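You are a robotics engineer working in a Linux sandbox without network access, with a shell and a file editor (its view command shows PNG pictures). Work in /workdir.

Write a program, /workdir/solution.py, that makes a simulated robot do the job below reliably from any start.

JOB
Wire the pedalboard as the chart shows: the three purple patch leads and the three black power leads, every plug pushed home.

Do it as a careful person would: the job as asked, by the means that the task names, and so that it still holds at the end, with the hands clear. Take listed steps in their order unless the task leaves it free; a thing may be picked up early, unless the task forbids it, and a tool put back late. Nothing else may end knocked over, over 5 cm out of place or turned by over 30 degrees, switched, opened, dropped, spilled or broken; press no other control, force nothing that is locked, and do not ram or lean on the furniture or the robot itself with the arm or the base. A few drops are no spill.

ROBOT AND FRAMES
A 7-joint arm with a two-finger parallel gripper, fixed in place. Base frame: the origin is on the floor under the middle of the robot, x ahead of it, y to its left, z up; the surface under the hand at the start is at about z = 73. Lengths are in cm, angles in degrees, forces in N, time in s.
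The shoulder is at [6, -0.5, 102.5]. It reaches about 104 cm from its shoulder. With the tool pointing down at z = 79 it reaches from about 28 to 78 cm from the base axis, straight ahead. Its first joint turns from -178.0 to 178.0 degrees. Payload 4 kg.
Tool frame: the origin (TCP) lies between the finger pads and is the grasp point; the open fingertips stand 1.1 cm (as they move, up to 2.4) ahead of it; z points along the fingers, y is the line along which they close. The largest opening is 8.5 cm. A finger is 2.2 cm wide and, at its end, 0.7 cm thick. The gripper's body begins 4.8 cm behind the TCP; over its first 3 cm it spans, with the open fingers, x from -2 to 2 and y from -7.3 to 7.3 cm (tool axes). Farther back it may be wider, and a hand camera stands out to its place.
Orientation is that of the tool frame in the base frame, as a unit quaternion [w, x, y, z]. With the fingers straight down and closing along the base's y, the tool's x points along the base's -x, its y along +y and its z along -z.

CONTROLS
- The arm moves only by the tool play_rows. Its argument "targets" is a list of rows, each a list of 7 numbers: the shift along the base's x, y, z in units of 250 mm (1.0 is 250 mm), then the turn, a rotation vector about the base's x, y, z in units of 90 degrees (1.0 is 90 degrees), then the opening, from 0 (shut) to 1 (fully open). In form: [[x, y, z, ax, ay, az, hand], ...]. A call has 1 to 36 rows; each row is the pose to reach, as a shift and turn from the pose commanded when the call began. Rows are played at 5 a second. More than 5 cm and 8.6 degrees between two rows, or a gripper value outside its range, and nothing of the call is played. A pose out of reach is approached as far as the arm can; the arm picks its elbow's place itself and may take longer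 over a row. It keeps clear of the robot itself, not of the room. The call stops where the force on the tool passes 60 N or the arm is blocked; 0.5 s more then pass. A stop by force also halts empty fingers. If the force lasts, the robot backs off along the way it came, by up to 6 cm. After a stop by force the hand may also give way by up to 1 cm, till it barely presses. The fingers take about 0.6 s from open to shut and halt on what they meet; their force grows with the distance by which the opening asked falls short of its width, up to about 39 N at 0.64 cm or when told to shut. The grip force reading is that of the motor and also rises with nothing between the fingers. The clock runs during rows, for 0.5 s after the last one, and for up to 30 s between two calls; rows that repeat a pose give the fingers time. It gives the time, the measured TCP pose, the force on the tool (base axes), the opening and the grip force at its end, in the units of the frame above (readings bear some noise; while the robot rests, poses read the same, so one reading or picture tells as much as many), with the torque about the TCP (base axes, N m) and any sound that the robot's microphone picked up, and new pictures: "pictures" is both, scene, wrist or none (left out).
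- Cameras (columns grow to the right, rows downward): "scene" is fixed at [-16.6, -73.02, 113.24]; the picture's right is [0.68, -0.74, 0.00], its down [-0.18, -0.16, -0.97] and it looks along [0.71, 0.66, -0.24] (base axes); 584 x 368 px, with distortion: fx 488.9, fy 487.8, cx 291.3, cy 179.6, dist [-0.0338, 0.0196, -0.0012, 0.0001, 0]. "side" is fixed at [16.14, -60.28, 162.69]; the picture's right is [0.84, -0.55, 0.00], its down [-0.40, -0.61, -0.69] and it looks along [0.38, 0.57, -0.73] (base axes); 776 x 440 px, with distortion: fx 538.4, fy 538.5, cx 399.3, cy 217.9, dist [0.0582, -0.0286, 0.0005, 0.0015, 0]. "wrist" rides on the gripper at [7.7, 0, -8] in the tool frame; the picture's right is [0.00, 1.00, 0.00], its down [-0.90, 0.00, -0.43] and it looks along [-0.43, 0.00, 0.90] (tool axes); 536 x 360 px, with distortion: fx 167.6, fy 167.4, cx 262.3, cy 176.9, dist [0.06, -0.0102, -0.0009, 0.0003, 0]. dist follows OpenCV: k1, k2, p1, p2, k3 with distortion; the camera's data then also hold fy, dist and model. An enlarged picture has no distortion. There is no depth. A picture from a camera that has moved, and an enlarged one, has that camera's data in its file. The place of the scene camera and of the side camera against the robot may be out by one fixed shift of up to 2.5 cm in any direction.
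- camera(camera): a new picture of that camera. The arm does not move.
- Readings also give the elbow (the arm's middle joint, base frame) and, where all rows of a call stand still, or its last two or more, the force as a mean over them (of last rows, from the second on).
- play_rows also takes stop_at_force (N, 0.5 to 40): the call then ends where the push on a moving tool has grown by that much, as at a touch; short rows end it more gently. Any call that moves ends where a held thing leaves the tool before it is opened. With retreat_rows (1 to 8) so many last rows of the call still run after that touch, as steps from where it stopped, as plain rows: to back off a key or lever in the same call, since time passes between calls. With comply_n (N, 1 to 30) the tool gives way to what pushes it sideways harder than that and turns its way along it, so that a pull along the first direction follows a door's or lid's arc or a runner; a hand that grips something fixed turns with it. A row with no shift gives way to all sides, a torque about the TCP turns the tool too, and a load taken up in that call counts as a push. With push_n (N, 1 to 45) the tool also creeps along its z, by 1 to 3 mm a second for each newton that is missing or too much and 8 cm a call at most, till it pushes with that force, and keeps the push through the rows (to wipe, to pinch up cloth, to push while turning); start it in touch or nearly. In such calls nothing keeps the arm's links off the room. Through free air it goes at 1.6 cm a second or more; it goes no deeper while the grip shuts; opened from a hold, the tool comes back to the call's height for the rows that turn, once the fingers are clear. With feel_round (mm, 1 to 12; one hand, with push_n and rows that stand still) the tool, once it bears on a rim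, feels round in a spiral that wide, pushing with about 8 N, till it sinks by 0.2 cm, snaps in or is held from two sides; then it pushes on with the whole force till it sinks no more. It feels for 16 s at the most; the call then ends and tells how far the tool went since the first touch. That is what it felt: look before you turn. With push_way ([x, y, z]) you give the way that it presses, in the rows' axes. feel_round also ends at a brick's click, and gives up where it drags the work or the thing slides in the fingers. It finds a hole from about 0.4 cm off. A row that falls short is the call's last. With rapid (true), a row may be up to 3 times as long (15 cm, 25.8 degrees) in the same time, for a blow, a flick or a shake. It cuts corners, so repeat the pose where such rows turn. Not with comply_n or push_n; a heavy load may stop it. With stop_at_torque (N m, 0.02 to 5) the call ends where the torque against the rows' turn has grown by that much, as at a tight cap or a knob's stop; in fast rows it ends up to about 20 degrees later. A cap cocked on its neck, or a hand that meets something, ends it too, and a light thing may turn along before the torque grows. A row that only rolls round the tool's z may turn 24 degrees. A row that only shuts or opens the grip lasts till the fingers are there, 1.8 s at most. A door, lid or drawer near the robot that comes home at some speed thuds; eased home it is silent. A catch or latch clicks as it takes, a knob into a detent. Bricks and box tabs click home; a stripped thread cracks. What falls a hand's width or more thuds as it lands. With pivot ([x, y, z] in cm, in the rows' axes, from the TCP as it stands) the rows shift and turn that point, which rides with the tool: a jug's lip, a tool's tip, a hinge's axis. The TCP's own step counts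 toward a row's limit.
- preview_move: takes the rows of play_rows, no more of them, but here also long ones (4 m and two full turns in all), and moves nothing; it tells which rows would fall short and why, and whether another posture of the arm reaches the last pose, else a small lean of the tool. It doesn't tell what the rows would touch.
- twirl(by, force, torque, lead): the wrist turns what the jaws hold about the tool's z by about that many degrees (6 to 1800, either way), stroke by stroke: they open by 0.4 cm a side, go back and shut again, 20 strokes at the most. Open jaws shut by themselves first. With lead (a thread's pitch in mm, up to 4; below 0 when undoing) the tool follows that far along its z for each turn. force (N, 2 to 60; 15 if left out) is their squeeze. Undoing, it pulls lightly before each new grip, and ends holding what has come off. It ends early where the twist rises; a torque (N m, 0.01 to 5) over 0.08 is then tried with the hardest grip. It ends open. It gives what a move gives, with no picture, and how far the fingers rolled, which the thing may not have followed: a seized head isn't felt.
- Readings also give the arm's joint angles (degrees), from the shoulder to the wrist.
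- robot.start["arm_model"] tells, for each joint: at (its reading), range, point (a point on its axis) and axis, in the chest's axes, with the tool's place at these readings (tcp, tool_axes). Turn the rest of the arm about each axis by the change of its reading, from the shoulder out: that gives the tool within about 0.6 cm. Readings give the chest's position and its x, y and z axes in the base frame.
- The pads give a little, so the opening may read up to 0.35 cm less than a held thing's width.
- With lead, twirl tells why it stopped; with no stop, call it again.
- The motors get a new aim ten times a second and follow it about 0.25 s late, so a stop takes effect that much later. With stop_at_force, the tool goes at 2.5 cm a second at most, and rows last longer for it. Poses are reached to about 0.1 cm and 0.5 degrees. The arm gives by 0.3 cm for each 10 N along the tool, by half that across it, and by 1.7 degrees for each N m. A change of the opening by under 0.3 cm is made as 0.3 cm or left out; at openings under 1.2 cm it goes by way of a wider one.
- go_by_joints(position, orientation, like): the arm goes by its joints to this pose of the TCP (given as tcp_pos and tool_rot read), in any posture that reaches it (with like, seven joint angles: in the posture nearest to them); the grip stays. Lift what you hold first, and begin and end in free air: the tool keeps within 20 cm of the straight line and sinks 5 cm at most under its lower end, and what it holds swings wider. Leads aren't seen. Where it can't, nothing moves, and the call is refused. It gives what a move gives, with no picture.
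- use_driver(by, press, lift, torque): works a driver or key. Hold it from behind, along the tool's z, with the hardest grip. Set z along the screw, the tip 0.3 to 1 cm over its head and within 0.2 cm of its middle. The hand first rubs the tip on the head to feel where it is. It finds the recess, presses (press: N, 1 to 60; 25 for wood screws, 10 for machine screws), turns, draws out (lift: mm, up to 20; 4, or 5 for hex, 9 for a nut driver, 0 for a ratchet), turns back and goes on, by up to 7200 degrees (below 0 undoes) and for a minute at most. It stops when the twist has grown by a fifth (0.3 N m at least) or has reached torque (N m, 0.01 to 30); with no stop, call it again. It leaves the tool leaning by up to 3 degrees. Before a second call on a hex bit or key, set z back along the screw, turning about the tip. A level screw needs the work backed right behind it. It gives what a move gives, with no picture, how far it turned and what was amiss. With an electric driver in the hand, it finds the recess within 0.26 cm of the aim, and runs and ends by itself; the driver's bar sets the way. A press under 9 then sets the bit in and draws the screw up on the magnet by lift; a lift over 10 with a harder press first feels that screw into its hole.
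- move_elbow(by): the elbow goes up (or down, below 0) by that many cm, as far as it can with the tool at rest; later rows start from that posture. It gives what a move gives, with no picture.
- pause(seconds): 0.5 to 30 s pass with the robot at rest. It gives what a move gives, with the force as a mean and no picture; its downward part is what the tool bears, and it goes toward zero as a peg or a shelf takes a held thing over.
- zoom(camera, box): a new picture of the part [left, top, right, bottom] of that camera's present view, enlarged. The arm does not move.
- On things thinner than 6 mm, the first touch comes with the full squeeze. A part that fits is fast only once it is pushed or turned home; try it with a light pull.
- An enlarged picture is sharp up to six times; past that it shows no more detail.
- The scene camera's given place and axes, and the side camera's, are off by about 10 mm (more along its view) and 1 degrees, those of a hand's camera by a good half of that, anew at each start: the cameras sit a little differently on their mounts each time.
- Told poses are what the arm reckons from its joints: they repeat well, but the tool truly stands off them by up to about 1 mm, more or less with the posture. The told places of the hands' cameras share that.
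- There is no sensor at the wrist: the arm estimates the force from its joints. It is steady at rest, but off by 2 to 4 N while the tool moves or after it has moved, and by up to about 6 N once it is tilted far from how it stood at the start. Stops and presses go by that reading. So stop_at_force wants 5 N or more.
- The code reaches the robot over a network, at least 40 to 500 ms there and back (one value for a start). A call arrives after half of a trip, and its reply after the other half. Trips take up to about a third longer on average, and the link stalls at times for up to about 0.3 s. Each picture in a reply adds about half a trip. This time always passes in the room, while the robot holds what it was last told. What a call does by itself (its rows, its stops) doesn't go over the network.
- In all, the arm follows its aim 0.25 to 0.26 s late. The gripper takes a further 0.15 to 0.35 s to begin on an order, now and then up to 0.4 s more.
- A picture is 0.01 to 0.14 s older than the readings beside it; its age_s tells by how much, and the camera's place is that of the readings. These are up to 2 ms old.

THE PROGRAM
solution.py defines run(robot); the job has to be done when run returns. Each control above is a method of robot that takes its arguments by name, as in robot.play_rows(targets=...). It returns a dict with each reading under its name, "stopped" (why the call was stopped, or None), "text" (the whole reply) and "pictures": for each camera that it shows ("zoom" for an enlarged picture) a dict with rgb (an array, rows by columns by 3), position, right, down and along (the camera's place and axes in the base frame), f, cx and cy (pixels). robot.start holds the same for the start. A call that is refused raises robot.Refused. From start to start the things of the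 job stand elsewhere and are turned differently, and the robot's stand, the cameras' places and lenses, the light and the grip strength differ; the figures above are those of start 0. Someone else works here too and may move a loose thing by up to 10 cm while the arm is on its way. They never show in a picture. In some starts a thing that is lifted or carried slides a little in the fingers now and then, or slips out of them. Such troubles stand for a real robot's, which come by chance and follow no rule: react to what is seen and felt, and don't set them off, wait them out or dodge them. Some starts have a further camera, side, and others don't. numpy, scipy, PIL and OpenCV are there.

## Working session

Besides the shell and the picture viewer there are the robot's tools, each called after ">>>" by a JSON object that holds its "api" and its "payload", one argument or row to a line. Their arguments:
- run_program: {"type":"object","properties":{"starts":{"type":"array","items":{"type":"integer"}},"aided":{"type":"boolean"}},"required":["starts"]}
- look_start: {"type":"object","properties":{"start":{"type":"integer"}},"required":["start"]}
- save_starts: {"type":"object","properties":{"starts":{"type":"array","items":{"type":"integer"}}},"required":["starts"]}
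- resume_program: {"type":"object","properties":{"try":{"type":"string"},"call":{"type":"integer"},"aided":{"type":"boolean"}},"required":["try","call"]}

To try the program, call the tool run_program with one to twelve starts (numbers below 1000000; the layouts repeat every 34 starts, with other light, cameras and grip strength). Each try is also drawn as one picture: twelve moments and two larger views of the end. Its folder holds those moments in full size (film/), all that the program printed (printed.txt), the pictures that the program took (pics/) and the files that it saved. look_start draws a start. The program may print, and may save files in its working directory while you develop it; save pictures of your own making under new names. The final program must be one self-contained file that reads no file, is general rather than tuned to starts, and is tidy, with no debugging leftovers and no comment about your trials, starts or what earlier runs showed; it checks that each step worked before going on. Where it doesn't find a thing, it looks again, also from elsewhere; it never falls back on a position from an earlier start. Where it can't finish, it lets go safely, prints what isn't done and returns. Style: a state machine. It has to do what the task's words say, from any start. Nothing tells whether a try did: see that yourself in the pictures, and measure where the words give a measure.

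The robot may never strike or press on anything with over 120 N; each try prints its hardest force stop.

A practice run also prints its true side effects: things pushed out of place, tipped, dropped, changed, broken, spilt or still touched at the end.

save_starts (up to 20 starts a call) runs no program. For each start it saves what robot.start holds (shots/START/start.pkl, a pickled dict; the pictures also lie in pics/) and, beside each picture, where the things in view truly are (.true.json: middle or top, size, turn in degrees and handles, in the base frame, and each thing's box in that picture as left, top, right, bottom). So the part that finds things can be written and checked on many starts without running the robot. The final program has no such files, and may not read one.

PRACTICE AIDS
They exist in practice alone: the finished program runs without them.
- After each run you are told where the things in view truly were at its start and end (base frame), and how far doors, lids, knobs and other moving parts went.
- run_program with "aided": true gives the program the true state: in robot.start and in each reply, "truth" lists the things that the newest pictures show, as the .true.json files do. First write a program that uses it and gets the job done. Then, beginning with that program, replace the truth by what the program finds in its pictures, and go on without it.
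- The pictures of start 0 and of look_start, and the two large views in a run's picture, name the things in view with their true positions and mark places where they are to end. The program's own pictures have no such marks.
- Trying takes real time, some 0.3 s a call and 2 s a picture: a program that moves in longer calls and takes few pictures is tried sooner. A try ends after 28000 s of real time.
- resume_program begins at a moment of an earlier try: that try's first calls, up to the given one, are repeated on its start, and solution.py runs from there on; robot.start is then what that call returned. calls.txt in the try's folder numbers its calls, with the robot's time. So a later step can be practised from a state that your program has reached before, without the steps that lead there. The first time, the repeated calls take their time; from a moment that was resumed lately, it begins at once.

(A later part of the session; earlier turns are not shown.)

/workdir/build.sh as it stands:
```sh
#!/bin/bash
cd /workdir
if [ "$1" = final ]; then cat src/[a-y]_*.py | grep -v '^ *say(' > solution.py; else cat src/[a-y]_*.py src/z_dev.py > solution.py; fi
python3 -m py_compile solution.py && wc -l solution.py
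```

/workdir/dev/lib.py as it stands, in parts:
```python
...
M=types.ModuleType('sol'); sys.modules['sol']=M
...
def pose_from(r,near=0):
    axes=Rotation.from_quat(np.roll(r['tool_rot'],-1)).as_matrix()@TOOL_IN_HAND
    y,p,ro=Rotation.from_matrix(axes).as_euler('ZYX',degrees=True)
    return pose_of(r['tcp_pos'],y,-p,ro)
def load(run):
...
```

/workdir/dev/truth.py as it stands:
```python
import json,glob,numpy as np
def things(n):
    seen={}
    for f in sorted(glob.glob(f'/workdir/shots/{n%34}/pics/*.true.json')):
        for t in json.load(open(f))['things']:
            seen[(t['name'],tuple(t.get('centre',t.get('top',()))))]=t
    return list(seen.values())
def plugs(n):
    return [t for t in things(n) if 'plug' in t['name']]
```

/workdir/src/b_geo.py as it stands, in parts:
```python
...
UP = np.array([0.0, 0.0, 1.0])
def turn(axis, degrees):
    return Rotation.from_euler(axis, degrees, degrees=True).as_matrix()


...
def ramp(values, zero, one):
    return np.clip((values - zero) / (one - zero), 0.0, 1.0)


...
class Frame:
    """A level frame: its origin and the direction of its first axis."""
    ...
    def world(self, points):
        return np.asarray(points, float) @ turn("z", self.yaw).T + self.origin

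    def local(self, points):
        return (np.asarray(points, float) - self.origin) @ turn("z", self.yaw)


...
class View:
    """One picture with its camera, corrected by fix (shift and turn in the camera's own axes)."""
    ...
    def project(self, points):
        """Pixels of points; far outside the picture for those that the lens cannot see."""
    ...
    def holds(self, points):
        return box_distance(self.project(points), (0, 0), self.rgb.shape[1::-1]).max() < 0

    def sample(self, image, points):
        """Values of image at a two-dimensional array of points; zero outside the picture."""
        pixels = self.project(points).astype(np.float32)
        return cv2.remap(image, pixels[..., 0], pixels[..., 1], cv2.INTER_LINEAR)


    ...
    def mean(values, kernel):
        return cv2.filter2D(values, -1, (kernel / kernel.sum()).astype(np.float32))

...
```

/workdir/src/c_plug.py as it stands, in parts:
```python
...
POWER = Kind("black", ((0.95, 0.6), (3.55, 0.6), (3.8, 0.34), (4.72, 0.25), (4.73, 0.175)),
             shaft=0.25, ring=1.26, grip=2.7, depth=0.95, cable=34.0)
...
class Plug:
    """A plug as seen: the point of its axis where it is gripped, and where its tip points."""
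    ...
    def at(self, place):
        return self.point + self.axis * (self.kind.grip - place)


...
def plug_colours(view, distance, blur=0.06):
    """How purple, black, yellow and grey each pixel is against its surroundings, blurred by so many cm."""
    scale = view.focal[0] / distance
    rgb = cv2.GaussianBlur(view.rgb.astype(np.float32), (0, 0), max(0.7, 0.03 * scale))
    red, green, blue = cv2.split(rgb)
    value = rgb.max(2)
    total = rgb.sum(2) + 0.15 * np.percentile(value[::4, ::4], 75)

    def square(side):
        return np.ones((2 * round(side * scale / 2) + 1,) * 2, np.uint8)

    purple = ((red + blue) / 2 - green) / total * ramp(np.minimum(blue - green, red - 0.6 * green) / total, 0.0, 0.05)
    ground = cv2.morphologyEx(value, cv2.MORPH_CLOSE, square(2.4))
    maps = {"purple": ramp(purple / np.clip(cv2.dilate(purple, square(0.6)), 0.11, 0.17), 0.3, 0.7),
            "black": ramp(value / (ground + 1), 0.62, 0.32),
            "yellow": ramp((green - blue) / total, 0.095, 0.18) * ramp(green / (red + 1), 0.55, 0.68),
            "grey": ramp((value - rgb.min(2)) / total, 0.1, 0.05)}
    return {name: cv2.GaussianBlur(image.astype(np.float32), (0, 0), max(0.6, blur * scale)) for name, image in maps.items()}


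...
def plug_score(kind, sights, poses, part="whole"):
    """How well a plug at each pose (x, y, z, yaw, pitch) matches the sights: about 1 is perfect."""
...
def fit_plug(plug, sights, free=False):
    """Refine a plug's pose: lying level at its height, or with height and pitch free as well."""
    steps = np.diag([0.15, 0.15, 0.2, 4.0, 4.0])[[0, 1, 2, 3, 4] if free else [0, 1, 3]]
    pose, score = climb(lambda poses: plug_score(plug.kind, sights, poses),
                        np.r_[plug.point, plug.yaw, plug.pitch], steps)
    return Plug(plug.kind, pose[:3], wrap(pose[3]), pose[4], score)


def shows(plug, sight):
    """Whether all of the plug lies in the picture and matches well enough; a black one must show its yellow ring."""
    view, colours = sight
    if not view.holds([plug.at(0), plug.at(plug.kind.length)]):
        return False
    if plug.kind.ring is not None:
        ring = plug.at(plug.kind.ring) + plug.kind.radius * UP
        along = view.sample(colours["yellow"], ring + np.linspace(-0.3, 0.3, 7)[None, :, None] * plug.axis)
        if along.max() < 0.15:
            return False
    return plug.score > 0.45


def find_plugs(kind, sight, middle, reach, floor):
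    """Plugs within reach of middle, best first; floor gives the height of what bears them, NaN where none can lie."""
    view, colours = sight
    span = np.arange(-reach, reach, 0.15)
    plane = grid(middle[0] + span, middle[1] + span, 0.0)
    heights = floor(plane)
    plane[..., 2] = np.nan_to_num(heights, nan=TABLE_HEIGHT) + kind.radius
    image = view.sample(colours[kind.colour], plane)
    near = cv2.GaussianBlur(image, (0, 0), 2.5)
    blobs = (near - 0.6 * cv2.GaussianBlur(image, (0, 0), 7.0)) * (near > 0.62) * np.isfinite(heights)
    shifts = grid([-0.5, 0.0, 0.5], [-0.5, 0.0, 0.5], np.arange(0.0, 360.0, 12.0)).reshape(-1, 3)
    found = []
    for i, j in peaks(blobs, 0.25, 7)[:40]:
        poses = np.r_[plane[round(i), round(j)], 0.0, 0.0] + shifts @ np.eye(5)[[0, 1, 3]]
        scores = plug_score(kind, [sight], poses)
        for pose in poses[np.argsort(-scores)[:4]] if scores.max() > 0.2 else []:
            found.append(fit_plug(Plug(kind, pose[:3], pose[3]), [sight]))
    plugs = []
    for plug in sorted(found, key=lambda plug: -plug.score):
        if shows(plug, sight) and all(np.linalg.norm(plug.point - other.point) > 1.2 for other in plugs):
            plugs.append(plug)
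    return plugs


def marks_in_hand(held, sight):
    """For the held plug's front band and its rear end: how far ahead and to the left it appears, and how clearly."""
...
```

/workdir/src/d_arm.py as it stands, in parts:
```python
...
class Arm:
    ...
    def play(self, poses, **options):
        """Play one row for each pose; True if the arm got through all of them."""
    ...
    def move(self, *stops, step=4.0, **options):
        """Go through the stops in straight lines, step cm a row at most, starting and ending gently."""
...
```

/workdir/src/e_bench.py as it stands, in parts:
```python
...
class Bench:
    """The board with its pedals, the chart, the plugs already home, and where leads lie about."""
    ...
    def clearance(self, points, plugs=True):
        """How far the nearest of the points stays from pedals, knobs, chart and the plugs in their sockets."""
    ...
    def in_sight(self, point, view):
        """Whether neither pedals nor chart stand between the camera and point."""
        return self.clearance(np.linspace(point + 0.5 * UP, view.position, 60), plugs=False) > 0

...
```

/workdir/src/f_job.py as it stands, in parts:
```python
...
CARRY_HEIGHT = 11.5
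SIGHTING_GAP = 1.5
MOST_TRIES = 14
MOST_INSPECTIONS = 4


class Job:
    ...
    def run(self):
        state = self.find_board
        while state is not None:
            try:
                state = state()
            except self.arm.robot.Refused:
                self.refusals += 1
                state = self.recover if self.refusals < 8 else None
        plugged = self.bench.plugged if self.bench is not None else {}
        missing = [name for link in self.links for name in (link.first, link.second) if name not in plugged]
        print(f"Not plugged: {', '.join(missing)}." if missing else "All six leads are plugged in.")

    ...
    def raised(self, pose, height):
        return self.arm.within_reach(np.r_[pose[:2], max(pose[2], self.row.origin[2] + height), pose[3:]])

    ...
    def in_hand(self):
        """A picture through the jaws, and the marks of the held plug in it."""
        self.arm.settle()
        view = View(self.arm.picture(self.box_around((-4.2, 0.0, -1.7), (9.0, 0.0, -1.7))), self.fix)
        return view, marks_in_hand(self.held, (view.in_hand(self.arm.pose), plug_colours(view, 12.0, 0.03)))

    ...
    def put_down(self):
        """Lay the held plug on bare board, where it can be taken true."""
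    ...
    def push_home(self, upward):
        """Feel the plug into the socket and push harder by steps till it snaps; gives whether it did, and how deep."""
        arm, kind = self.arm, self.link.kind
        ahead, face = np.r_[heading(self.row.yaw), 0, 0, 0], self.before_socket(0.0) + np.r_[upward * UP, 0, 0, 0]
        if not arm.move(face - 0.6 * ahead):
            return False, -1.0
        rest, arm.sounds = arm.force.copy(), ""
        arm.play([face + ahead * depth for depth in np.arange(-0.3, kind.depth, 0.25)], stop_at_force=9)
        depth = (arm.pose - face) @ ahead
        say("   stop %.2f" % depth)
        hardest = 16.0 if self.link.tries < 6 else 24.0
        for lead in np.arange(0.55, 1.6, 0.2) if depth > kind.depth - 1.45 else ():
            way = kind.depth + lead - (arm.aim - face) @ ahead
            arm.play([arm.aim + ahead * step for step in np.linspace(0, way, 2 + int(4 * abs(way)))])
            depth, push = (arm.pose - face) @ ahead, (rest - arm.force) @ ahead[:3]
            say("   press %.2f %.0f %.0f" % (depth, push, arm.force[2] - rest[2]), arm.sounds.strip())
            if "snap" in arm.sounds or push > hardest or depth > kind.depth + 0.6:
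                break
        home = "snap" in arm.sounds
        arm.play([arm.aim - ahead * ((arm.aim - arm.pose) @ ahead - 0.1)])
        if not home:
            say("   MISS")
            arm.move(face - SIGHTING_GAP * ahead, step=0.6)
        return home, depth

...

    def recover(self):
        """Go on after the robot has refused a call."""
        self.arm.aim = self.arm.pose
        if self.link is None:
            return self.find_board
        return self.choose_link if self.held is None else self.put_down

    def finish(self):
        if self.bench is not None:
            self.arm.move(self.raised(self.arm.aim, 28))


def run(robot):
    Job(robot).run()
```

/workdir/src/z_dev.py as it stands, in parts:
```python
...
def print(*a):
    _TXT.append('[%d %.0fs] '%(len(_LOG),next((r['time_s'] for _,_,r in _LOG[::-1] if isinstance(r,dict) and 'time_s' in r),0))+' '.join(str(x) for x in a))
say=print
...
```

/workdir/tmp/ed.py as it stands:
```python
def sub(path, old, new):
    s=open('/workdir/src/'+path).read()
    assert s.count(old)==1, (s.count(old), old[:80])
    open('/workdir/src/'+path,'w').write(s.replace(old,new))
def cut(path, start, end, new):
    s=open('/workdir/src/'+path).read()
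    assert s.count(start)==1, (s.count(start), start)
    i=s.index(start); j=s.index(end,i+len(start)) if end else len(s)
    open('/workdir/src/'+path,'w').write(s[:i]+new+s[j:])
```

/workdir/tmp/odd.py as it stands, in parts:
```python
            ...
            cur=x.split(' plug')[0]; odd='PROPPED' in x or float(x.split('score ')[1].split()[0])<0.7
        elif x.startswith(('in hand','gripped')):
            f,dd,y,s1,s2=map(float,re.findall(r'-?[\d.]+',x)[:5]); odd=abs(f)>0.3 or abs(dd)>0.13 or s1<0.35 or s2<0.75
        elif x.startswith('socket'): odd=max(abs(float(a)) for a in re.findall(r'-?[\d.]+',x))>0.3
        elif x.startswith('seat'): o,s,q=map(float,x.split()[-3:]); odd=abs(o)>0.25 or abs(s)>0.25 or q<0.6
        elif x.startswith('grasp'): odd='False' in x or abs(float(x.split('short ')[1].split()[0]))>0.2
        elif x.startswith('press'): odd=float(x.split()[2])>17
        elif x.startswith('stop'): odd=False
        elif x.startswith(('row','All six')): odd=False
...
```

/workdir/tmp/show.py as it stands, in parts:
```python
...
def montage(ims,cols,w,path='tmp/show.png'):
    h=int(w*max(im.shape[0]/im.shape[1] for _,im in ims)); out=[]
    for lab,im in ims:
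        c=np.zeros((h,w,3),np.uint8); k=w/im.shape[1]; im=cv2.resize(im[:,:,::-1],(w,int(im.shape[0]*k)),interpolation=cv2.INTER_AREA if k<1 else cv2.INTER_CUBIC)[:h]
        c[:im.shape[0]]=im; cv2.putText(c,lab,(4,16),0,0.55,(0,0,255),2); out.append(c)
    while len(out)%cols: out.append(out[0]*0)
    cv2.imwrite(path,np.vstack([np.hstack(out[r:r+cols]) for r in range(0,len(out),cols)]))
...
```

View /workdir/tmp/show.png

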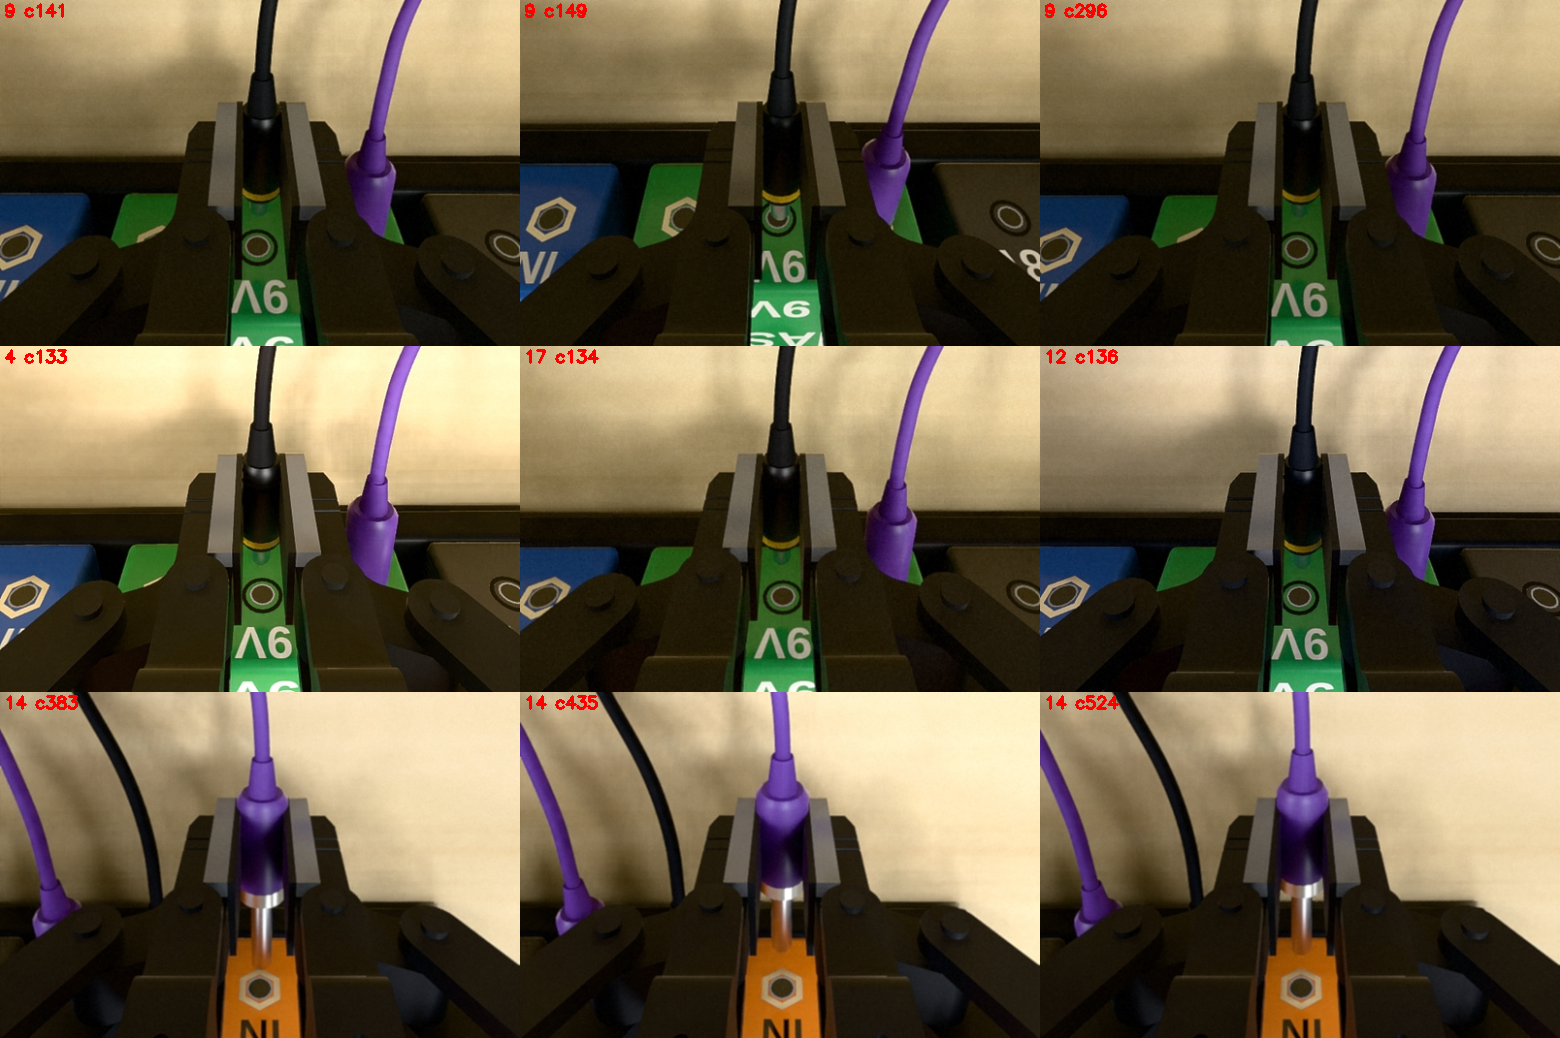

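```bash
cd /workdir && cat > tmp/stops.py <<'E'
import sys; sys.path.insert(0,'dev')
from lib import *
import re,glob
for d in sorted(glob.glob('runs/%s_start*'%sys.argv[1]),key=lambda s:int(s.split('start')[1])):
    L=pickle.load(open(d+'/log.pkl','rb')); S=pickle.load(open(d+'/state.pkl','rb')); R=turn('z',S['yaw'])
    sock=''
    for l in open(d+'/notes.txt'):
        m=re.match(r'\[(\d+) \d+s\] (\w+ \w+) plug',l)
        if m: sock=m.group(2)
        m=re.match(r'\[(\d+) \d+s\] +stop (\S+)',l)
        if m and ('IN' in sock.split()[1] or 'OUT' in sock) and (float(m.group(2))<1.85 or len(sys.argv)>2):
            i=int(m.group(1))-1; r=L[i][2]; r0=L[i-1][2]
            f=lambda r:np.array(r.get('mean force',r['force']))
            print(d.split('start')[1],i,sock,m.group(2),'df',np.round((f(r)-f(r0))@R,1),'dT',np.round((np.array(r['wrist_torque'])-r0['wrist_torque'])@R,2),'dpos',np.round((np.array(r['tcp_pos'])-r0['tcp_pos'])@R,2),'ang',np.round(pose_from(r)[3:]-[S['yaw'],0,0],1))
E
python3 tmp/stops.py 015; python3 tmp/stops.py 015 all | grep -E '^(14|9) ' | head -30
```

```text
8 215 PHASER OUT 1.58 df [ 0.9 -2.3 -3. ] dT [ 0.15 -0.13 -0.23] dpos [2.15 0.04 0.  ] ang [-0.  -0.3 -0.1]
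8 240 REVERB IN 1.45 df [1.5 0.3 0.9] dT [-0.07 -0.03 -0.12] dpos [ 2.05  0.05 -0.03] ang [-0.4  0.   0.1]
9 85 BOOST OUT 1.37 df [ 0.4  0.7 -0.2] dT [-0.31 -0.41  0.14] dpos [2.02 0.07 0.09] ang [ 0.1 -0.3 -0.2]
12 85 BOOST OUT 1.57 df [ 1.9  2.5 -1.9] dT [-0.27 -0.19 -0.07] dpos [ 2.23 -0.07 -0.08] ang [ 0.3 -0.1 -0.3]
14 61 PHASER IN 1.81 df [ 3.4  1.6 -5.1] dT [-0.42  0.45 -0.1 ] dpos [ 2.39 -0.03 -0.15] ang [-0.2 -0.8 -0.2]
14 219 PHASER OUT 0.89 df [ 3.5 -1.  -5.2] dT [ 0.06  0.45 -0.05] dpos [ 1.51 -0.02 -0.12] ang [-0.1 -0.5  0.3]
14 385 BOOST IN 1.44 df [ 1.6 -0.3 -2.4] dT [-0.13 -0.19  0.13] dpos [ 2.1   0.   -0.16] ang [-0.1 -0.7  0.2]
14 392 BOOST IN 0.25 df [-2.1  1.5 -3.8] dT [-0.08  0.3   0.1 ] dpos [ 0.91 -0.01 -0.15] ang [ 0.1 -0.6  0.1]
14 399 BOOST IN 1.46 df [2.9 2.9 1.1] dT [-0.49  0.03  0.06] dpos [ 2.09 -0.01  0.09] ang [ 0.  -0.2 -0.2]
14 406 BOOST IN 0.77 df [1.  0.3 2. ] dT [-0.09  0.25 -0.05] dpos [1.36 0.04 0.2 ] ang [ 0.  -0.2 -0.2]
14 437 BOOST IN 1.10 df [0.9 0.9 0.5] dT [-0.35  0.11 -0.07] dpos [ 1.67 -0.02  0.19] ang [ 0.3  0.1 -0. ]
14 444 BOOST IN 1.14 df [-0.4  1.3  0.2] dT [-0.38 -0.03 -0.04] dpos [ 1.7  -0.06  0.  ] ang [ 0.3 -0.  -0.1]
14 451 BOOST IN 1.10 df [ 0.1  1.5 -1.7] dT [-0.22  0.22  0.08] dpos [ 1.75  0.04 -0.2 ] ang [ 0.4 -0.4 -0.2]
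14 481 BOOST IN 1.31 df [-1.8 -0.6  0.9] dT [-0.09 -0.28  0.03] dpos [1.96 0.05 0.05] ang [ 0.1 -0.1 -0.2]
14 488 BOOST IN 1.20 df [-0.9  0.4 -1.3] dT [0.11 0.02 0.02] dpos [ 1.85 -0.06 -0.06] ang [ 0.3 -0.4  0. ]
14 495 BOOST IN 0.37 df [0.5 1.3 2.4] dT [-0.15  0.25 -0.19] dpos [ 0.98 -0.02  0.16] ang [ 0.1  0.1 -0. ]
14 526 BOOST IN 1.70 df [-1.8 -1.1  0.9] dT [-0.03 -0.29  0.03] dpos [ 2.26 -0.04  0.1 ] ang [-0.1  0.1 -0. ]
14 550 INPUT OUT 1.51 df [ 3.1 -1.2  1.9] dT [ 0.18 -0.05  0.  ] dpos [2.13 0.06 0.01] ang [ 0.   0.1 -0.4]
15 59 PHASER IN 1.73 df [ 4.9 -0.2 -5. ] dT [-0.25  0.06 -0.13] dpos [ 2.38  0.03 -0.22] ang [-0.3 -0.5  0.1]
17 383 BOOST IN 1.53 df [ 2.   1.3 -3.2] dT [ 0.06 -0.22  0.12] dpos [ 2.12  0.05 -0.06] ang [ 0.1  0.  -0.1]
18 85 BOOST OUT 1.52 df [ 3.   2.5 -3.4] dT [-0.35  0.29  0.02] dpos [ 2.11 -0.08 -0.18] ang [ 0.1 -0.5  0.1]
19 350 INPUT OUT 1.43 df [ 1.2  1.2 -1.2] dT [-0.22 -0.25  0.07] dpos [ 2.02 -0.   -0.03] ang [-0.   0.2  0.1]
20 84 BOOST OUT 1.48 df [ 2.1 -1.8 -1.5] dT [ 0.23 -0.02 -0.05] dpos [2.07 0.01 0.05] ang [ 0.2  0.5 -0.3]
9 59 PHASER IN 2.04 df [0.9 0.2 0.7] dT [-0.3   0.24  0.05] dpos [ 2.64 -0.01 -0.08] ang [-0.3 -0.   0. ]
9 85 BOOST OUT 1.37 df [ 0.4  0.7 -0.2] dT [-0.31 -0.41  0.14] dpos [2.02 0.07 0.09] ang [ 0.1 -0.3 -0.2]
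9 92 BOOST OUT 1.93 df [-2.1 -0.6 -3.3] dT [ 0.23 -0.06  0.09] dpos [ 2.52 -0.04 -0.09] ang [ 0.1 -0.3 -0.1]
9 378 PHASER OUT 1.96 df [ 0.1 -0.2  0.5] dT [ 0.08 -0.09  0.28] dpos [2.56 0.04 0.08] ang [-0.  -0.2  0.1]
9 402 REVERB IN 1.94 df [ 0.6  0.9 -0.7] dT [-0.03 -0.18  0.03] dpos [2.51 0.   0.19] ang [-0.2 -0.4  0.2]
9 522 BOOST IN 2.06 df [-0.2 -0.6 -2.4] dT [ 0.08 -0.09 -0.11] dpos [2.66 0.04 0.02] ang [ 0.1 -0.8 -0.2]
9 548 INPUT OUT 2.06 df [-0.8  0.9  0.4] dT [-0.06 -0.06  0.16] dpos [ 2.62 -0.01 -0.06] ang [-0.4 -0.3 -0. ]
14 61 PHASER IN 1.81 df [ 3.4  1.6 -5.1] dT [-0.42  0.45 -0.1 ] dpos [ 2.39 -0.03 -0.15] ang [-0.2 -0.8 -0.2]
14 87 BOOST OUT 1.98 df [-1.3  0.2 -1.9] dT [-0.11 -0.16  0.07] dpos [ 2.62 -0.05  0.05] ang [ 0.  -0.4  0.4]
14 219 PHASER OUT 0.89 df [ 3.5 -1.  -5.2] dT [ 0.06  0.45 -0.05] dpos [ 1.51 -0.02 -0.12] ang [-0.1 -0.5  0.3]
14 226 PHASER OUT 2.02 df [ 0.4  0.6 -2.7] dT [ 0.05  0.45 -0.05] dpos [ 2.57 -0.03 -0.31] ang [-0.2 -0.8  0.3]
14 251 REVERB IN 1.91 df [-0.3  3.7  0.3] dT [-0.53 -0.11  0.11] dpos [ 2.58 -0.11  0.05] ang [ 0.4 -0.6  0.1]
14 385 BOOST IN 1.44 df [ 1.6 -0.3 -2.4] dT [-0.13 -0.19  0.13] dpos [ 2.1   0.   -0.16] ang [-0.1 -0.7  0.2]
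14 392 BOOST IN 0.25 df [-2.1  1.5 -3.8] dT [-0.08  0.3   0.1 ] dpos [ 0.91 -0.01 -0.15] ang [ 0.1 -0.6  0.1]
14 399 BOOST IN 1.46 df [2.9 2.9 1.1] dT [-0.49  0.03  0.06] dpos [ 2.09 -0.01  0.09] ang [ 0.  -0.2 -0.2]
14 406 BOOST IN 0.77 df [1.  0.3 2. ] dT [-0.09  0.25 -0.05] dpos [1.36 0.04 0.2 ] ang [ 0.  -0.2 -0.2]
14 437 BOOST IN 1.10 df [0.9 0.9 0.5] dT [-0.35  0.11 -0.07] dpos [ 1.67 -0.02  0.19] ang [ 0.3  0.1 -0. ]
14 444 BOOST IN 1.14 df [-0.4  1.3  0.2] dT [-0.38 -0.03 -0.04] dpos [ 1.7  -0.06  0.  ] ang [ 0.3 -0.  -0.1]
14 451 BOOST IN 1.10 df [ 0.1  1.5 -1.7] dT [-0.22  0.22  0.08] dpos [ 1.75  0.04 -0.2 ] ang [ 0.4 -0.4 -0.2]
14 481 BOOST IN 1.31 df [-1.8 -0.6  0.9] dT [-0.09 -0.28  0.03] dpos [1.96 0.05 0.05] ang [ 0.1 -0.1 -0.2]
14 488 BOOST IN 1.20 df [-0.9  0.4 -1.3] dT [0.11 0.02 0.02] dpos [ 1.85 -0.06 -0.06] ang [ 0.3 -0.4  0. ]
14 495 BOOST IN 0.37 df [0.5 1.3 2.4] dT [-0.15  0.25 -0.19] dpos [ 0.98 -0.02  0.16] ang [ 0.1  0.1 -0. ]
14 526 BOOST IN 1.70 df [-1.8 -1.1  0.9] dT [-0.03 -0.29  0.03] dpos [ 2.26 -0.04  0.1 ] ang [-0.1  0.1 -0. ]
14 550 INPUT OUT 1.51 df [ 3.1 -1.2  1.9] dT [ 0.18 -0.05  0.  ] dpos [2.13 0.06 0.01] ang [ 0.   0.1 -0.4]
14 557 INPUT OUT 1.97 df [-0.4  0.8 -1.4] dT [ 0.04 -0.06 -0.09] dpos [ 2.58 -0.   -0.18] ang [ 0.1 -0.4  0.2]
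```

```bash
cd /workdir && cat > tmp/yel.py <<'E'
import sys; sys.path.insert(0,'dev')
from lib import *
ims=[]
for run,c in (('015_start9',141),('015_start4',133),('015_start17',134),('015_start12',136)):
    L,S,P,row=load(run); p=[q for q in P if q['i']==c][0]
    col=plug_colours(p['view'],12.0,0.03); rgb=p['pic']['rgb']; h,w=rgb.shape[:2]
    sl=np.s_[int(h*.4):int(h*.8),int(w*.4):int(w*.6)]
    ims+=[(run[4:],rgb[sl]),('y',np.repeat((col['yellow'][sl]*255).astype(np.uint8)[...,None],3,2))]
    x=int(w*0.503); print(run,[tuple(int(v) for v in rgb[y,x-3:x+4].mean(0)) for y in range(int(h*.54),int(h*.68),4)])
montage(ims,8,180)
E
python3 tmp/yel.py
```

```text
015_start9 [(17, 13, 1), (14, 12, 1), (31, 21, 0), (106, 82, 2), (14, 14, 0), (40, 72, 40), (34, 72, 37), (23, 69, 30), (38, 83, 25), (40, 85, 24), (42, 88, 26), (42, 73, 25), (20, 40, 8)]
015_start4 [(26, 21, 4), (26, 23, 5), (27, 25, 6), (112, 90, 22), (126, 100, 22), (32, 48, 16), (70, 106, 63), (60, 103, 57), (40, 93, 37), (62, 116, 41), (63, 118, 42), (68, 120, 44), (19, 24, 1)]
015_start17 [(15, 13, 1), (17, 14, 2), (20, 17, 1), (113, 91, 13), (106, 86, 19), (39, 56, 26), (48, 75, 35), (35, 73, 35), (25, 68, 25), (43, 90, 24), (45, 91, 26), (46, 94, 28), (52, 92, 33)]
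015_start12 [(10, 7, 3), (8, 7, 3), (8, 8, 3), (8, 8, 2), (99, 77, 10), (95, 78, 22), (28, 54, 34), (34, 73, 50), (26, 72, 46), (20, 68, 38), (34, 87, 32), (38, 90, 36), (36, 84, 32)]
```

View /workdir/tmp/show.png

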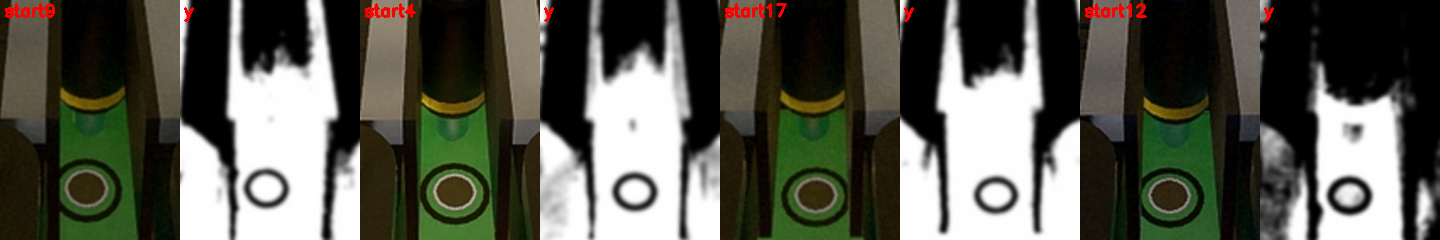

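```bash
cd /workdir && cat tmp/ed.py; cat tmp/t_det.py; cat tmp/mkset.py; ls tmp
```

```text
def sub(path, old, new):
    s=open('/workdir/src/'+path).read()
    assert s.count(old)==1, (s.count(old), old[:80])
    open('/workdir/src/'+path,'w').write(s.replace(old,new))
def cut(path, start, end, new):
    s=open('/workdir/src/'+path).read()
    assert s.count(start)==1, (s.count(start), start)
    i=s.index(start); j=s.index(end,i+len(start)) if end else len(s)
    open('/workdir/src/'+path,'w').write(s[:i]+new+s[j:])
import sys; sys.path.insert(0,'dev')
from lib import *
K={'purple':JACK,'black':POWER}; good={'purple':[],'black':[]}; t0=time.time(); cnt=0
for f in sys.argv[1:]:
  for d in pickle.load(open('tmp/set%s.pkl'%f,'rb')):
    pic=dict(d['pic'],rgb=cv2.imdecode(d['pic']['jpg'],1)[:,:,::-1].copy()); v=View(pic,d['fix']); v.rgb=v.rgb[:int(v.centre[1]+0.13*v.focal[1])]
    row=Frame(*d['row']); b=Bench(row); b.chart=Frame(*d['chart'])
    dist=np.linalg.norm(d['mid']-v.position); s=(v,plug_colours(v,dist)); out=[]; cnt+=1
    T=[Plug(K[c],p,y) for c,p,y in d['T']]
    F=[p for k in(JACK,POWER) for p in find_plugs(k,s,d['mid'],30.,b.floor) if b.in_sight(p.point,v)]
    for p in F:
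        if near(p,T,1.0): good[p.kind.colour].append(p.score)
        else: out.append('FALSE %s%s %.2f'%(p.kind.colour[0],np.round(row.local(p.point)[:2]),p.score))
    size=np.array(v.rgb.shape[1::-1])
    for t in T:
        if not near(t,F,1.0) and box_distance(v.project([t.at(0),t.at(t.kind.length)]),(0,0),size).max()<-3 and np.linalg.norm(t.point-d['mid'])<17:
            q=fit_plug(t,[s]); out.append('miss %s%s %.2f sight%d floor%d'%(t.kind.colour[0],np.round(row.local(t.point)[:2]),q.score,b.in_sight(t.point,v),np.isfinite(b.floor(t.point))))
    if out: print(d['run'],d['i'],' | '.join(out))
for k,g in good.items(): print(k,len(g),np.percentile(g,[0,5,25,50,75]))
print((time.time()-t0)/cnt)
import sys; sys.path.insert(0,'dev')
from lib import *
# survey pictures with true plugs
D=[]
for d in sorted(glob.glob('runs/%s_start*'%sys.argv[1])):
    run=d.split('/')[1]; n=int(run.split('start')[1]); L,S,P,_=load(run)
    t=open(d+'/notes.txt').read(); import re
    m=re.search(r'row \[(.*?)\] (\S+)',t); row=Frame(np.array(m.group(1).split(),float),float(m.group(2)))
    c=int(re.search(r'\[(\d+) \d+s\] chart',t).group(1))
    W=[p for p in P if p['i']<c and p['box'] and tuple(p['box'])==WIDE_BOX][-7:]
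    T=[]
    for t in truth.plugs(n):
        kind=JACK if 'purple' in t['name'] else POWER
        q=Plug(kind,np.array(t['centre'],float),t['yaw']+90); q.point=q.point-q.axis*(kind.grip-(3.2 if kind is JACK else 1.9)); T.append((kind.colour,q.point,q.yaw))
    if not any(np.linalg.norm(row.local(q[1])[:2]-(7.9,-38))<2 for q in T): T.append(('black',row.world([7.85,-38,0.6]),row.yaw))
    if not any(np.linalg.norm(row.local(q[1])[:2]-(7.9,-33.5))<2 for q in T): T.append(('black',row.world([7.85,-33.5,0.6]),row.yaw))
    for p,(u,v) in zip(W,((-9, -24), (10, -34), (23, -32), (-9, -2), (-9, 22), (10, 30), (24, 28))):
        pic={k:v for k,v in p['pic'].items() if k!='rgb'}
        D.append(dict(run=run,i=p['i'],pic=pic,fix=S['fix'],row=(row.origin,row.yaw),chart=S['chart'],mid=row.world([u,v,0.]),T=T))
    print(run,len(T),end='; ')
pickle.dump(D,open('tmp/set%s.pkl'%sys.argv[1],'wb'))
c_plug_old.py
ed.py
m0.png
m1.png
m2.png
mkset.py
mont.py
odd.py
r.png
set014.pkl
show.png
show.py
stops.py
survey.py
t_aim.py
t_box.py
t_chart.py
t_col.py
t_det.py
t_hand.py
t_hand2.py
t_plug.py
t_rest.py
t_row.py
t_s1.py
tab.py
yel.py
```

```bash
cd /workdir && cat > tmp/t_marks.py <<'E'
import sys; sys.path.insert(0,'dev')
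from lib import *
import re,glob
# in-hand marks of black plugs at first line-up and at grip
rows=[]
for d in sorted(glob.glob('runs/%s_start*'%sys.argv[1]),key=lambda s:int(s.split('start')[1])):
    run=d.split('/')[1]; L,S,P,row=load(run); sock=''; first=False
    for l in open(d+'/notes.txt'):
        m=re.match(r'\[(\d+) \d+s\] (\w+ \w+) plug',l)
        if m: sock=m.group(2); first=True
        m=re.match(r'\[(\d+) \d+s\] +(gripped|in hand)',l)
        if m and sock.endswith('V') and first:
            p=[q for q in P if q['i']<=int(m.group(1))][-1]
            rows.append((run,p['i'],sock,m.group(2),{k:v for k,v in p['pic'].items() if k!='rgb'},S['fix'],p['pose']))
            if m.group(2)=='in hand': first=False
pickle.dump(rows,open('tmp/marks%s.pkl'%sys.argv[1],'wb')); print(len(rows))
E
cat > tmp/t_marks2.py <<'E'
import sys; sys.path.insert(0,'dev')
from lib import *
out={}
for f in sys.argv[1:]:
  for run,i,sock,what,pic,fix,pose in pickle.load(open('tmp/marks%s.pkl'%f,'rb')):
    v=View(dict(pic,rgb=cv2.imdecode(pic['jpg'],1)[:,:,::-1].copy()),fix)
    m=marks_in_hand(Plug(POWER,np.array([0,0,-1.83]),0.),(v.in_hand(pose),plug_colours(v,12.,0.03)))
    out.setdefault((what,sock if what=='in hand' else ''),[]).append((m[0,0],m[1,0]-m[0,0],m[0,2],m[1,2]))
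for k,v in out.items():
    v=np.array(v); print(k,len(v),'front',np.percentile(v[:,0],[0,25,50,75,100]),'gap',np.percentile(v[:,1],[0,10,50,90,100]),'q',np.percentile(v[:,2],[0,50]))
E
python3 tmp/t_marks.py 015; python3 tmp/mkset.py 015; echo; python3 tmp/t_marks2.py 015; python3 tmp/t_det.py 014 015 > tmp/det_before.txt; tail -3 tmp/det_before.txt; wc -l tmp/det_before.txt
python3 - <<'E'
import sys; sys.path.insert(0,'tmp')
from ed import *
sub('c_plug.py','''    maps = {"purple"''','''    yellow = (green - blue) * ramp(green / (red + 1), 0.55, 0.68) * ramp(red / (green + 1), 0.8, 1.0)
    maps = {"purple"''')
sub('c_plug.py','''ramp((green - blue) / total, 0.095, 0.18) * ramp(green / (red + 1), 0.55, 0.68),''','''ramp(yellow / total, 0.095, 0.18) * ramp(yellow / (cv2.dilate(yellow, square(0.5)) + 1), 0.25, 0.65),''')
E
python3 tmp/t_marks2.py 015; python3 tmp/t_det.py 014 015 > tmp/det_after.txt; tail -3 tmp/det_after.txt; wc -l tmp/det_after.txt
```

```text
150
015_start12 12; 015_start13 12; 015_start14 12; 015_start15 12; 015_start16 12; 015_start17 12; 015_start18 12; 015_start19 12; 015_start20 12; 015_start4 12; 015_start8 12; 015_start9 12; 
('gripped', '') 75 front [-0.11 -0.01  0.03  0.07  0.38] gap [-0.32 -0.2  -0.15  0.06  0.78] q [0.56 0.87]
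('in hand', 'POWER 9V') 12 front [-0.16  0.05  0.09  0.15  0.18] gap [-0.13 -0.1  -0.09 -0.06 -0.05] q [0.66 0.76]
('in hand', 'PHASER 9V') 15 front [-0.5  -0.41 -0.17 -0.01  0.11] gap [-0.08 -0.07  0.    0.35  0.4 ] q [0.17 0.32]
('in hand', 'POWER 12V') 12 front [-0.14 -0.04 -0.    0.06  0.11] gap [-0.2  -0.12 -0.08 -0.05 -0.03] q [0.67 0.74]
('in hand', 'REVERB 12V') 12 front [-0.07 -0.02  0.04  0.08  0.16] gap [-0.14 -0.13 -0.09 -0.08 -0.06] q [0.88 0.96]
('in hand', 'POWER 18V') 12 front [-0.07  0.03  0.13  0.2   0.46] gap [-0.34 -0.22 -0.09 -0.07 -0.03] q [0.49 0.64]
('in hand', 'BOOST 18V') 12 front [-0.09  0.03  0.1   0.15  0.25] gap [-0.17 -0.14 -0.09 -0.06 -0.02] q [0.91 0.97]
purple 234 [0.52 0.84 0.91 1.01 1.07]
black 241 [0.45 0.7  0.77 0.81 0.85]
0.1829433384395781
5 tmp/det_before.txt
('gripped', '') 75 front [-0.09 -0.    0.04  0.08  0.38] gap [-0.32 -0.21 -0.17  0.05  0.78] q [0.61 0.93]
('in hand', 'POWER 9V') 12 front [-0.14  0.07  0.11  0.14  0.18] gap [-0.13 -0.13 -0.1  -0.06 -0.04] q [0.77 0.96]
('in hand', 'PHASER 9V') 15 front [-0.09 -0.02  0.02  0.06  0.14] gap [-0.12 -0.12 -0.09 -0.07 -0.04] q [0.68 0.95]
('in hand', 'POWER 12V') 12 front [-0.1  -0.02  0.02  0.06  0.12] gap [-0.23 -0.13 -0.08 -0.07 -0.06] q [0.84 0.94]
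('in hand', 'REVERB 12V') 12 front [-0.06 -0.    0.05  0.09  0.16] gap [-0.15 -0.13 -0.1  -0.08 -0.07] q [0.8  0.88]
('in hand', 'POWER 18V') 12 front [-0.06  0.06  0.15  0.21  0.46] gap [-0.34 -0.28 -0.12 -0.1  -0.04] q [0.8  0.95]
('in hand', 'BOOST 18V') 12 front [-0.09  0.03  0.11  0.16  0.24] gap [-0.17 -0.15 -0.09 -0.06 -0.02] q [0.83 0.94]
purple 234 [0.52 0.84 0.91 1.01 1.07]
black 238 [0.6  0.74 0.82 0.87 0.91]
0.18340898127782912
7 tmp/det_after.txtsol:379: RuntimeWarning: divide by zero encountered in divide
```

```bash
cd /workdir && cat tmp/det_before.txt; echo; cat tmp/det_after.txt
python3 - <<'E'
import sys; sys.path.insert(0,'tmp')
from ed import *
sub('c_plug.py','yellow = (green - blue) * ramp','yellow = np.maximum(green - blue, 0) * ramp')
cut('f_job.py','''        arm.play([face + ahead * depth for depth in np.arange(-0.3''','''        hardest =''','''        depth = -0.55
        for touch in (9, 15):
            arm.play([face + ahead * step for step in np.arange(depth + 0.25, kind.depth, 0.25)], stop_at_force=touch)
            depth = (arm.pose - face) @ ahead
            say("   stop %.2f" % depth, touch)
            if not FACE_GIVE < depth < kind.depth - CATCH_DEPTH:
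                break
''')
sub('f_job.py','if depth > kind.depth - 1.45 else ():','if depth >= kind.depth - CATCH_DEPTH else ():')
sub('f_job.py','''SIGHTING_GAP = 1.5
''','''SIGHTING_GAP = 1.5
FACE_GIVE = 0.6
CATCH_DEPTH = 1.45
''')
E
```

```text
014_start1 34 FALSE p[18. 32.] 0.87
014_start1 36 FALSE p[18. 32.] 0.95
purple 234 [0.52 0.84 0.91 1.01 1.07]
black 241 [0.45 0.7  0.77 0.81 0.85]
0.1829433384395781

014_start1 34 FALSE p[18. 32.] 0.87
014_start1 36 FALSE p[18. 32.] 0.95
015_start15 26 miss b[ 22. -27.] 0.84 sight1 floor1
015_start4 24 miss b[-16. -12.] 0.81 sight1 floor1
purple 234 [0.52 0.84 0.91 1.01 1.07]
black 238 [0.6  0.74 0.82 0.87 0.91]
0.18340898127782912
```

```bash
cd /workdir && cat > tmp/yel2.py <<'E'
import sys; sys.path.insert(0,'dev')
from lib import *
ims=[]
for d in pickle.load(open('tmp/set015.pkl','rb')):
  for run,i,uv in (('015_start15',26,(22,-27)),('015_start4',24,(-16,-12))):
    if (d['run'],d['i'])!=(run,i): continue
    pic=dict(d['pic'],rgb=cv2.imdecode(d['pic']['jpg'],1)[:,:,::-1].copy()); v=View(pic,d['fix']); v.rgb=v.rgb[:int(v.centre[1]+0.13*v.focal[1])]
    row=Frame(*d['row']); s=(v,plug_colours(v,np.linalg.norm(d['mid']-v.position)))
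    t=min((Plug(POWER,p,y) for c,p,y in d['T'] if c=='black'),key=lambda p:np.linalg.norm(row.local(p.point)[:2]-uv))
    q=fit_plug(t,[s]); x,y=v.project(q.point).astype(int); sl=np.s_[max(y-45,0):y+45,max(x-45,0):x+45]
    ims+=[(run,v.rgb[sl]),('y',np.repeat((s[1]['yellow'][sl]*255).astype(np.uint8)[...,None],3,2))]
    ring=q.at(1.26)+0.6*UP; pts=ring+np.linspace(-.3,.3,7)[None,:,None]*q.axis
    print(run,shows(q,s),v.holds([q.at(0),q.at(4.72)]),v.sample(s[1]['yellow'],pts),v.sample(v.rgb,pts)[0].tolist())
montage(ims,4,300)
E
python3 tmp/yel2.py
```

```text
015_start15 True True [[0.05 0.35 0.84 0.99 0.92 0.55 0.15]] [[43, 42, 37], [48, 34, 4], [140, 117, 33], [248, 225, 112], [189, 170, 74], [67, 57, 9], [96, 91, 70]]
015_start4 True True [[0.   0.03 0.11 0.15 0.14 0.07 0.01]] [[98, 91, 83], [94, 84, 65], [144, 132, 90], [244, 233, 163], [254, 242, 176], [123, 115, 75], [179, 172, 165]]
```

View /workdir/tmp/show.png

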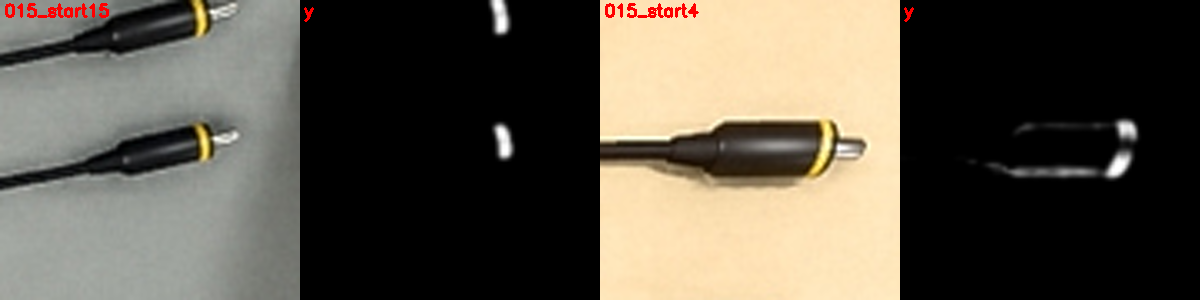

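```bash
cd /workdir && python3 - <<'E'
import sys; sys.path.insert(0,'tmp')
from ed import *
cut('c_plug.py','''        ring = plug.at(plug.kind.ring) + plug''','''            return False
    return plug.score''','''        arc = np.array([turn("x", angle) @ UP for angle in (-40, -20, 0, 20, 40)]) @ turn("z", plug.yaw).T
        ring = plug.at(plug.kind.ring) + plug.kind.radius * arc[:, None]
        if view.sample(colours["yellow"], ring + np.linspace(-0.3, 0.3, 7)[:, None] * plug.axis).max(1).mean() < 0.15:
''')
E
python3 tmp/t_det.py 014 015
cat >> tmp/yel2.py <<'E'
for d in pickle.load(open('tmp/set015.pkl','rb')):
    if (d['run'],d['i'])!=('015_start15',26): continue
    pic=dict(d['pic'],rgb=cv2.imdecode(d['pic']['jpg'],1)[:,:,::-1].copy()); v=View(pic,d['fix']); v.rgb=v.rgb[:int(v.centre[1]+0.13*v.focal[1])]
    row=Frame(*d['row']); b=Bench(row); b.chart=Frame(*d['chart']); s=(v,plug_colours(v,np.linalg.norm(d['mid']-v.position)))
    for p in find_plugs(POWER,s,d['mid'],30.,b.floor): print(row.local(p.point),p.score,b.in_sight(p.point,v), b.clearance(np.linspace(p.point + 0.5 * UP, v.position, 60), plugs=False))
E
python3 tmp/yel2.py
```

```text
014_start1 34 FALSE p[18. 32.] 0.87
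014_start1 36 FALSE p[18. 32.] 0.95
015_start15 26 miss b[ 22. -27.] 0.84 sight1 floor1
015_start15 28 FALSE b[ 14. -25.] 0.45
purple 234 [0.52 0.84 0.91 1.01 1.07]
black 239 [0.6  0.74 0.82 0.87 0.91]
0.1700302263100942
015_start15 True True [[0.05 0.35 0.84 0.99 0.92 0.55 0.15]] [[43, 42, 37], [48, 34, 4], [140, 117, 33], [248, 225, 112], [189, 170, 74], [67, 57, 9], [96, 91, 70]]
015_start4 True True [[0.   0.03 0.11 0.15 0.14 0.07 0.01]] [[98, 91, 83], [94, 84, 65], [144, 132, 90], [244, 233, 163], [254, 242, 176], [123, 115, 75], [179, 172, 165]]
[  7.77 -33.5    0.6 ] 0.9294687708371048 True 5.76656491802839
[  7.75 -37.69   0.6 ] 0.8525678764253124 True 7.671305500976319
[ 17.59 -25.86  -0.6 ] 0.8426569504839849 True 1.3587636660621545
```

```bash
cd /workdir && cat > tmp/yel3.py <<'E'
import sys; sys.path.insert(0,'dev')
from lib import *
for d in pickle.load(open('tmp/set015.pkl','rb')):
    if (d['run'],d['i'])!=('015_start15',26): continue
    pic=dict(d['pic'],rgb=cv2.imdecode(d['pic']['jpg'],1)[:,:,::-1].copy()); v=View(pic,d['fix']); v.rgb=v.rgb[:int(v.centre[1]+0.13*v.focal[1])]
    row=Frame(*d['row']); b=Bench(row); b.chart=Frame(*d['chart']); s=(v,plug_colours(v,np.linalg.norm(d['mid']-v.position)))
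    old=M.fit_plug
    def f(p,ss,free=False):
        q=old(p,ss)
        if np.linalg.norm(row.local(q.point)[:2]-(22,-27))<3: print(row.local(p.point),p.yaw,'->',row.local(q.point),round(q.yaw),round(q.score,2),shows(q,s),v.project([q.at(0),q.at(4.72)]).ravel(),v.rgb.shape)
        return q
    M.fit_plug=f
    find_plugs(POWER,s,d['mid'],30.,b.floor)
    print(b.chart.local(row.world([22,-27,0])))
E
python3 tmp/yel3.py
```

```text
[ 21.6  -27.17  -0.6 ] 120.0 -> [ 21.53 -27.42  -0.6 ] 124 0.59 False [393.34 245.31 348.9  255.77] (321, 536, 3)
[ 21.59 -27.87  -0.6 ] 120.0 -> [ 21.53 -27.42  -0.6 ] 124 0.59 False [393.38 245.42 348.94 255.81] (321, 536, 3)
[ 21.6  -26.46  -0.6 ] 312.0 -> [ 21.76 -26.41  -0.6 ] -54 0.47 False [352.33 256.07 396.71 244.  ] (321, 536, 3)
[ 21.6  -27.17  -0.6 ] 288.0 -> [ 21.51 -27.33  -0.6 ] -75 0.36 False [343.68 249.45 386.83 251.96] (321, 536, 3)
[  2.93 -28.01   1.2 ]
```

```bash
cd /workdir && python3 - <<'E'
import sys; sys.path.insert(0,'tmp')
from ed import *
sub('c_plug.py','''            found.append(fit_plug(Plug(kind, pose[:3], pose[3]), [sight]))
''','''            found.append(fit_ends(fit_plug(Plug(kind, pose[:3], pose[3]), [sight]), sight))
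''')
sub('c_plug.py','''def shows(plug, sight):''','''def fit_ends(plug, sight):
    """The plug slid along its axis, and turned end for end, to where it matches best."""
    poses = np.array([[*(plug.point + shift * plug.axis), plug.yaw + flip, 0.0]
                      for shift in np.linspace(-1.5, 1.5, 31) for flip in (0, 180)])
    pose = poses[np.argmax(plug_score(plug.kind, [sight], poses))]
    return fit_plug(Plug(plug.kind, pose[:3], pose[3]), [sight])


def shows(plug, sight):''')
sub('c_plug.py','''    near = cv2.GaussianBlur(image, (0, 0), 2.5)
    blobs = (near - 0.6 * cv2.GaussianBlur(image, (0, 0), 7.0)) * (near > 0.62) * np.isfinite(heights)''','''    core = cv2.GaussianBlur(image, (0, 0), 2.5)
    blobs = (core - 0.6 * cv2.GaussianBlur(image, (0, 0), 7.0)) * (core > 0.62) * np.isfinite(heights)''')
E
python3 tmp/t_det.py 014 015; ./build.sh
```

```text
014_start1 34 FALSE p[18. 32.] 0.87
014_start1 36 FALSE p[18. 32.] 0.95
015_start15 28 FALSE b[ 14. -25.] 0.45
purple 234 [0.52 0.84 0.91 1.01 1.07]
black 240 [0.6  0.74 0.82 0.87 0.91]
0.20159491612797692
1424 solution.py
```

```bash
cd /workdir && python3 - <<'E'
import sys; sys.path.insert(0,'tmp')
from ed import *
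sub('f_job.py','''                state = self.recover if self.refusals < 8 else None
''','''                state = self.recover if self.refusals <= MOST_REFUSALS else None
''')
sub('f_job.py','''MOST_INSPECTIONS = 4
''','''MOST_INSPECTIONS = 4
MOST_REFUSALS = 8
''')
cut('f_job.py','''    def recover(self):''','''def run(robot):''','''    def recover(self):
        """Go on after the robot has refused a call, or give up when that keeps happening."""
        self.arm.aim = self.arm.pose
        if self.refusals > MOST_REFUSALS - 2:
            return self.finish
        if self.link is None:
            return self.find_board
        return self.choose_link if self.held is None else self.put_down

    def finish(self):
        """Lay down whatever is still held and draw the hand clear."""
        if self.held is not None:
            self.put_down()
        if self.bench is not None:
            self.arm.move(self.raised(self.arm.aim, 28))


''')
s=open('tmp/odd.py').read()
s=s.replace("elif x.startswith(('in hand','gripped')):","elif x.startswith('gripped'): odd=abs(float(x.split()[1]))>0.3\n        elif x.startswith('in hand'):")
s=s.replace("elif x.startswith('stop'): odd=False","elif x.startswith('stop'): odd=x.endswith(' 15')")
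s=s.replace("or q<0.6","or q<0.54")
open('tmp/odd.py','w').write(s)
E
./build.sh
```

```text
1430 solution.py
```

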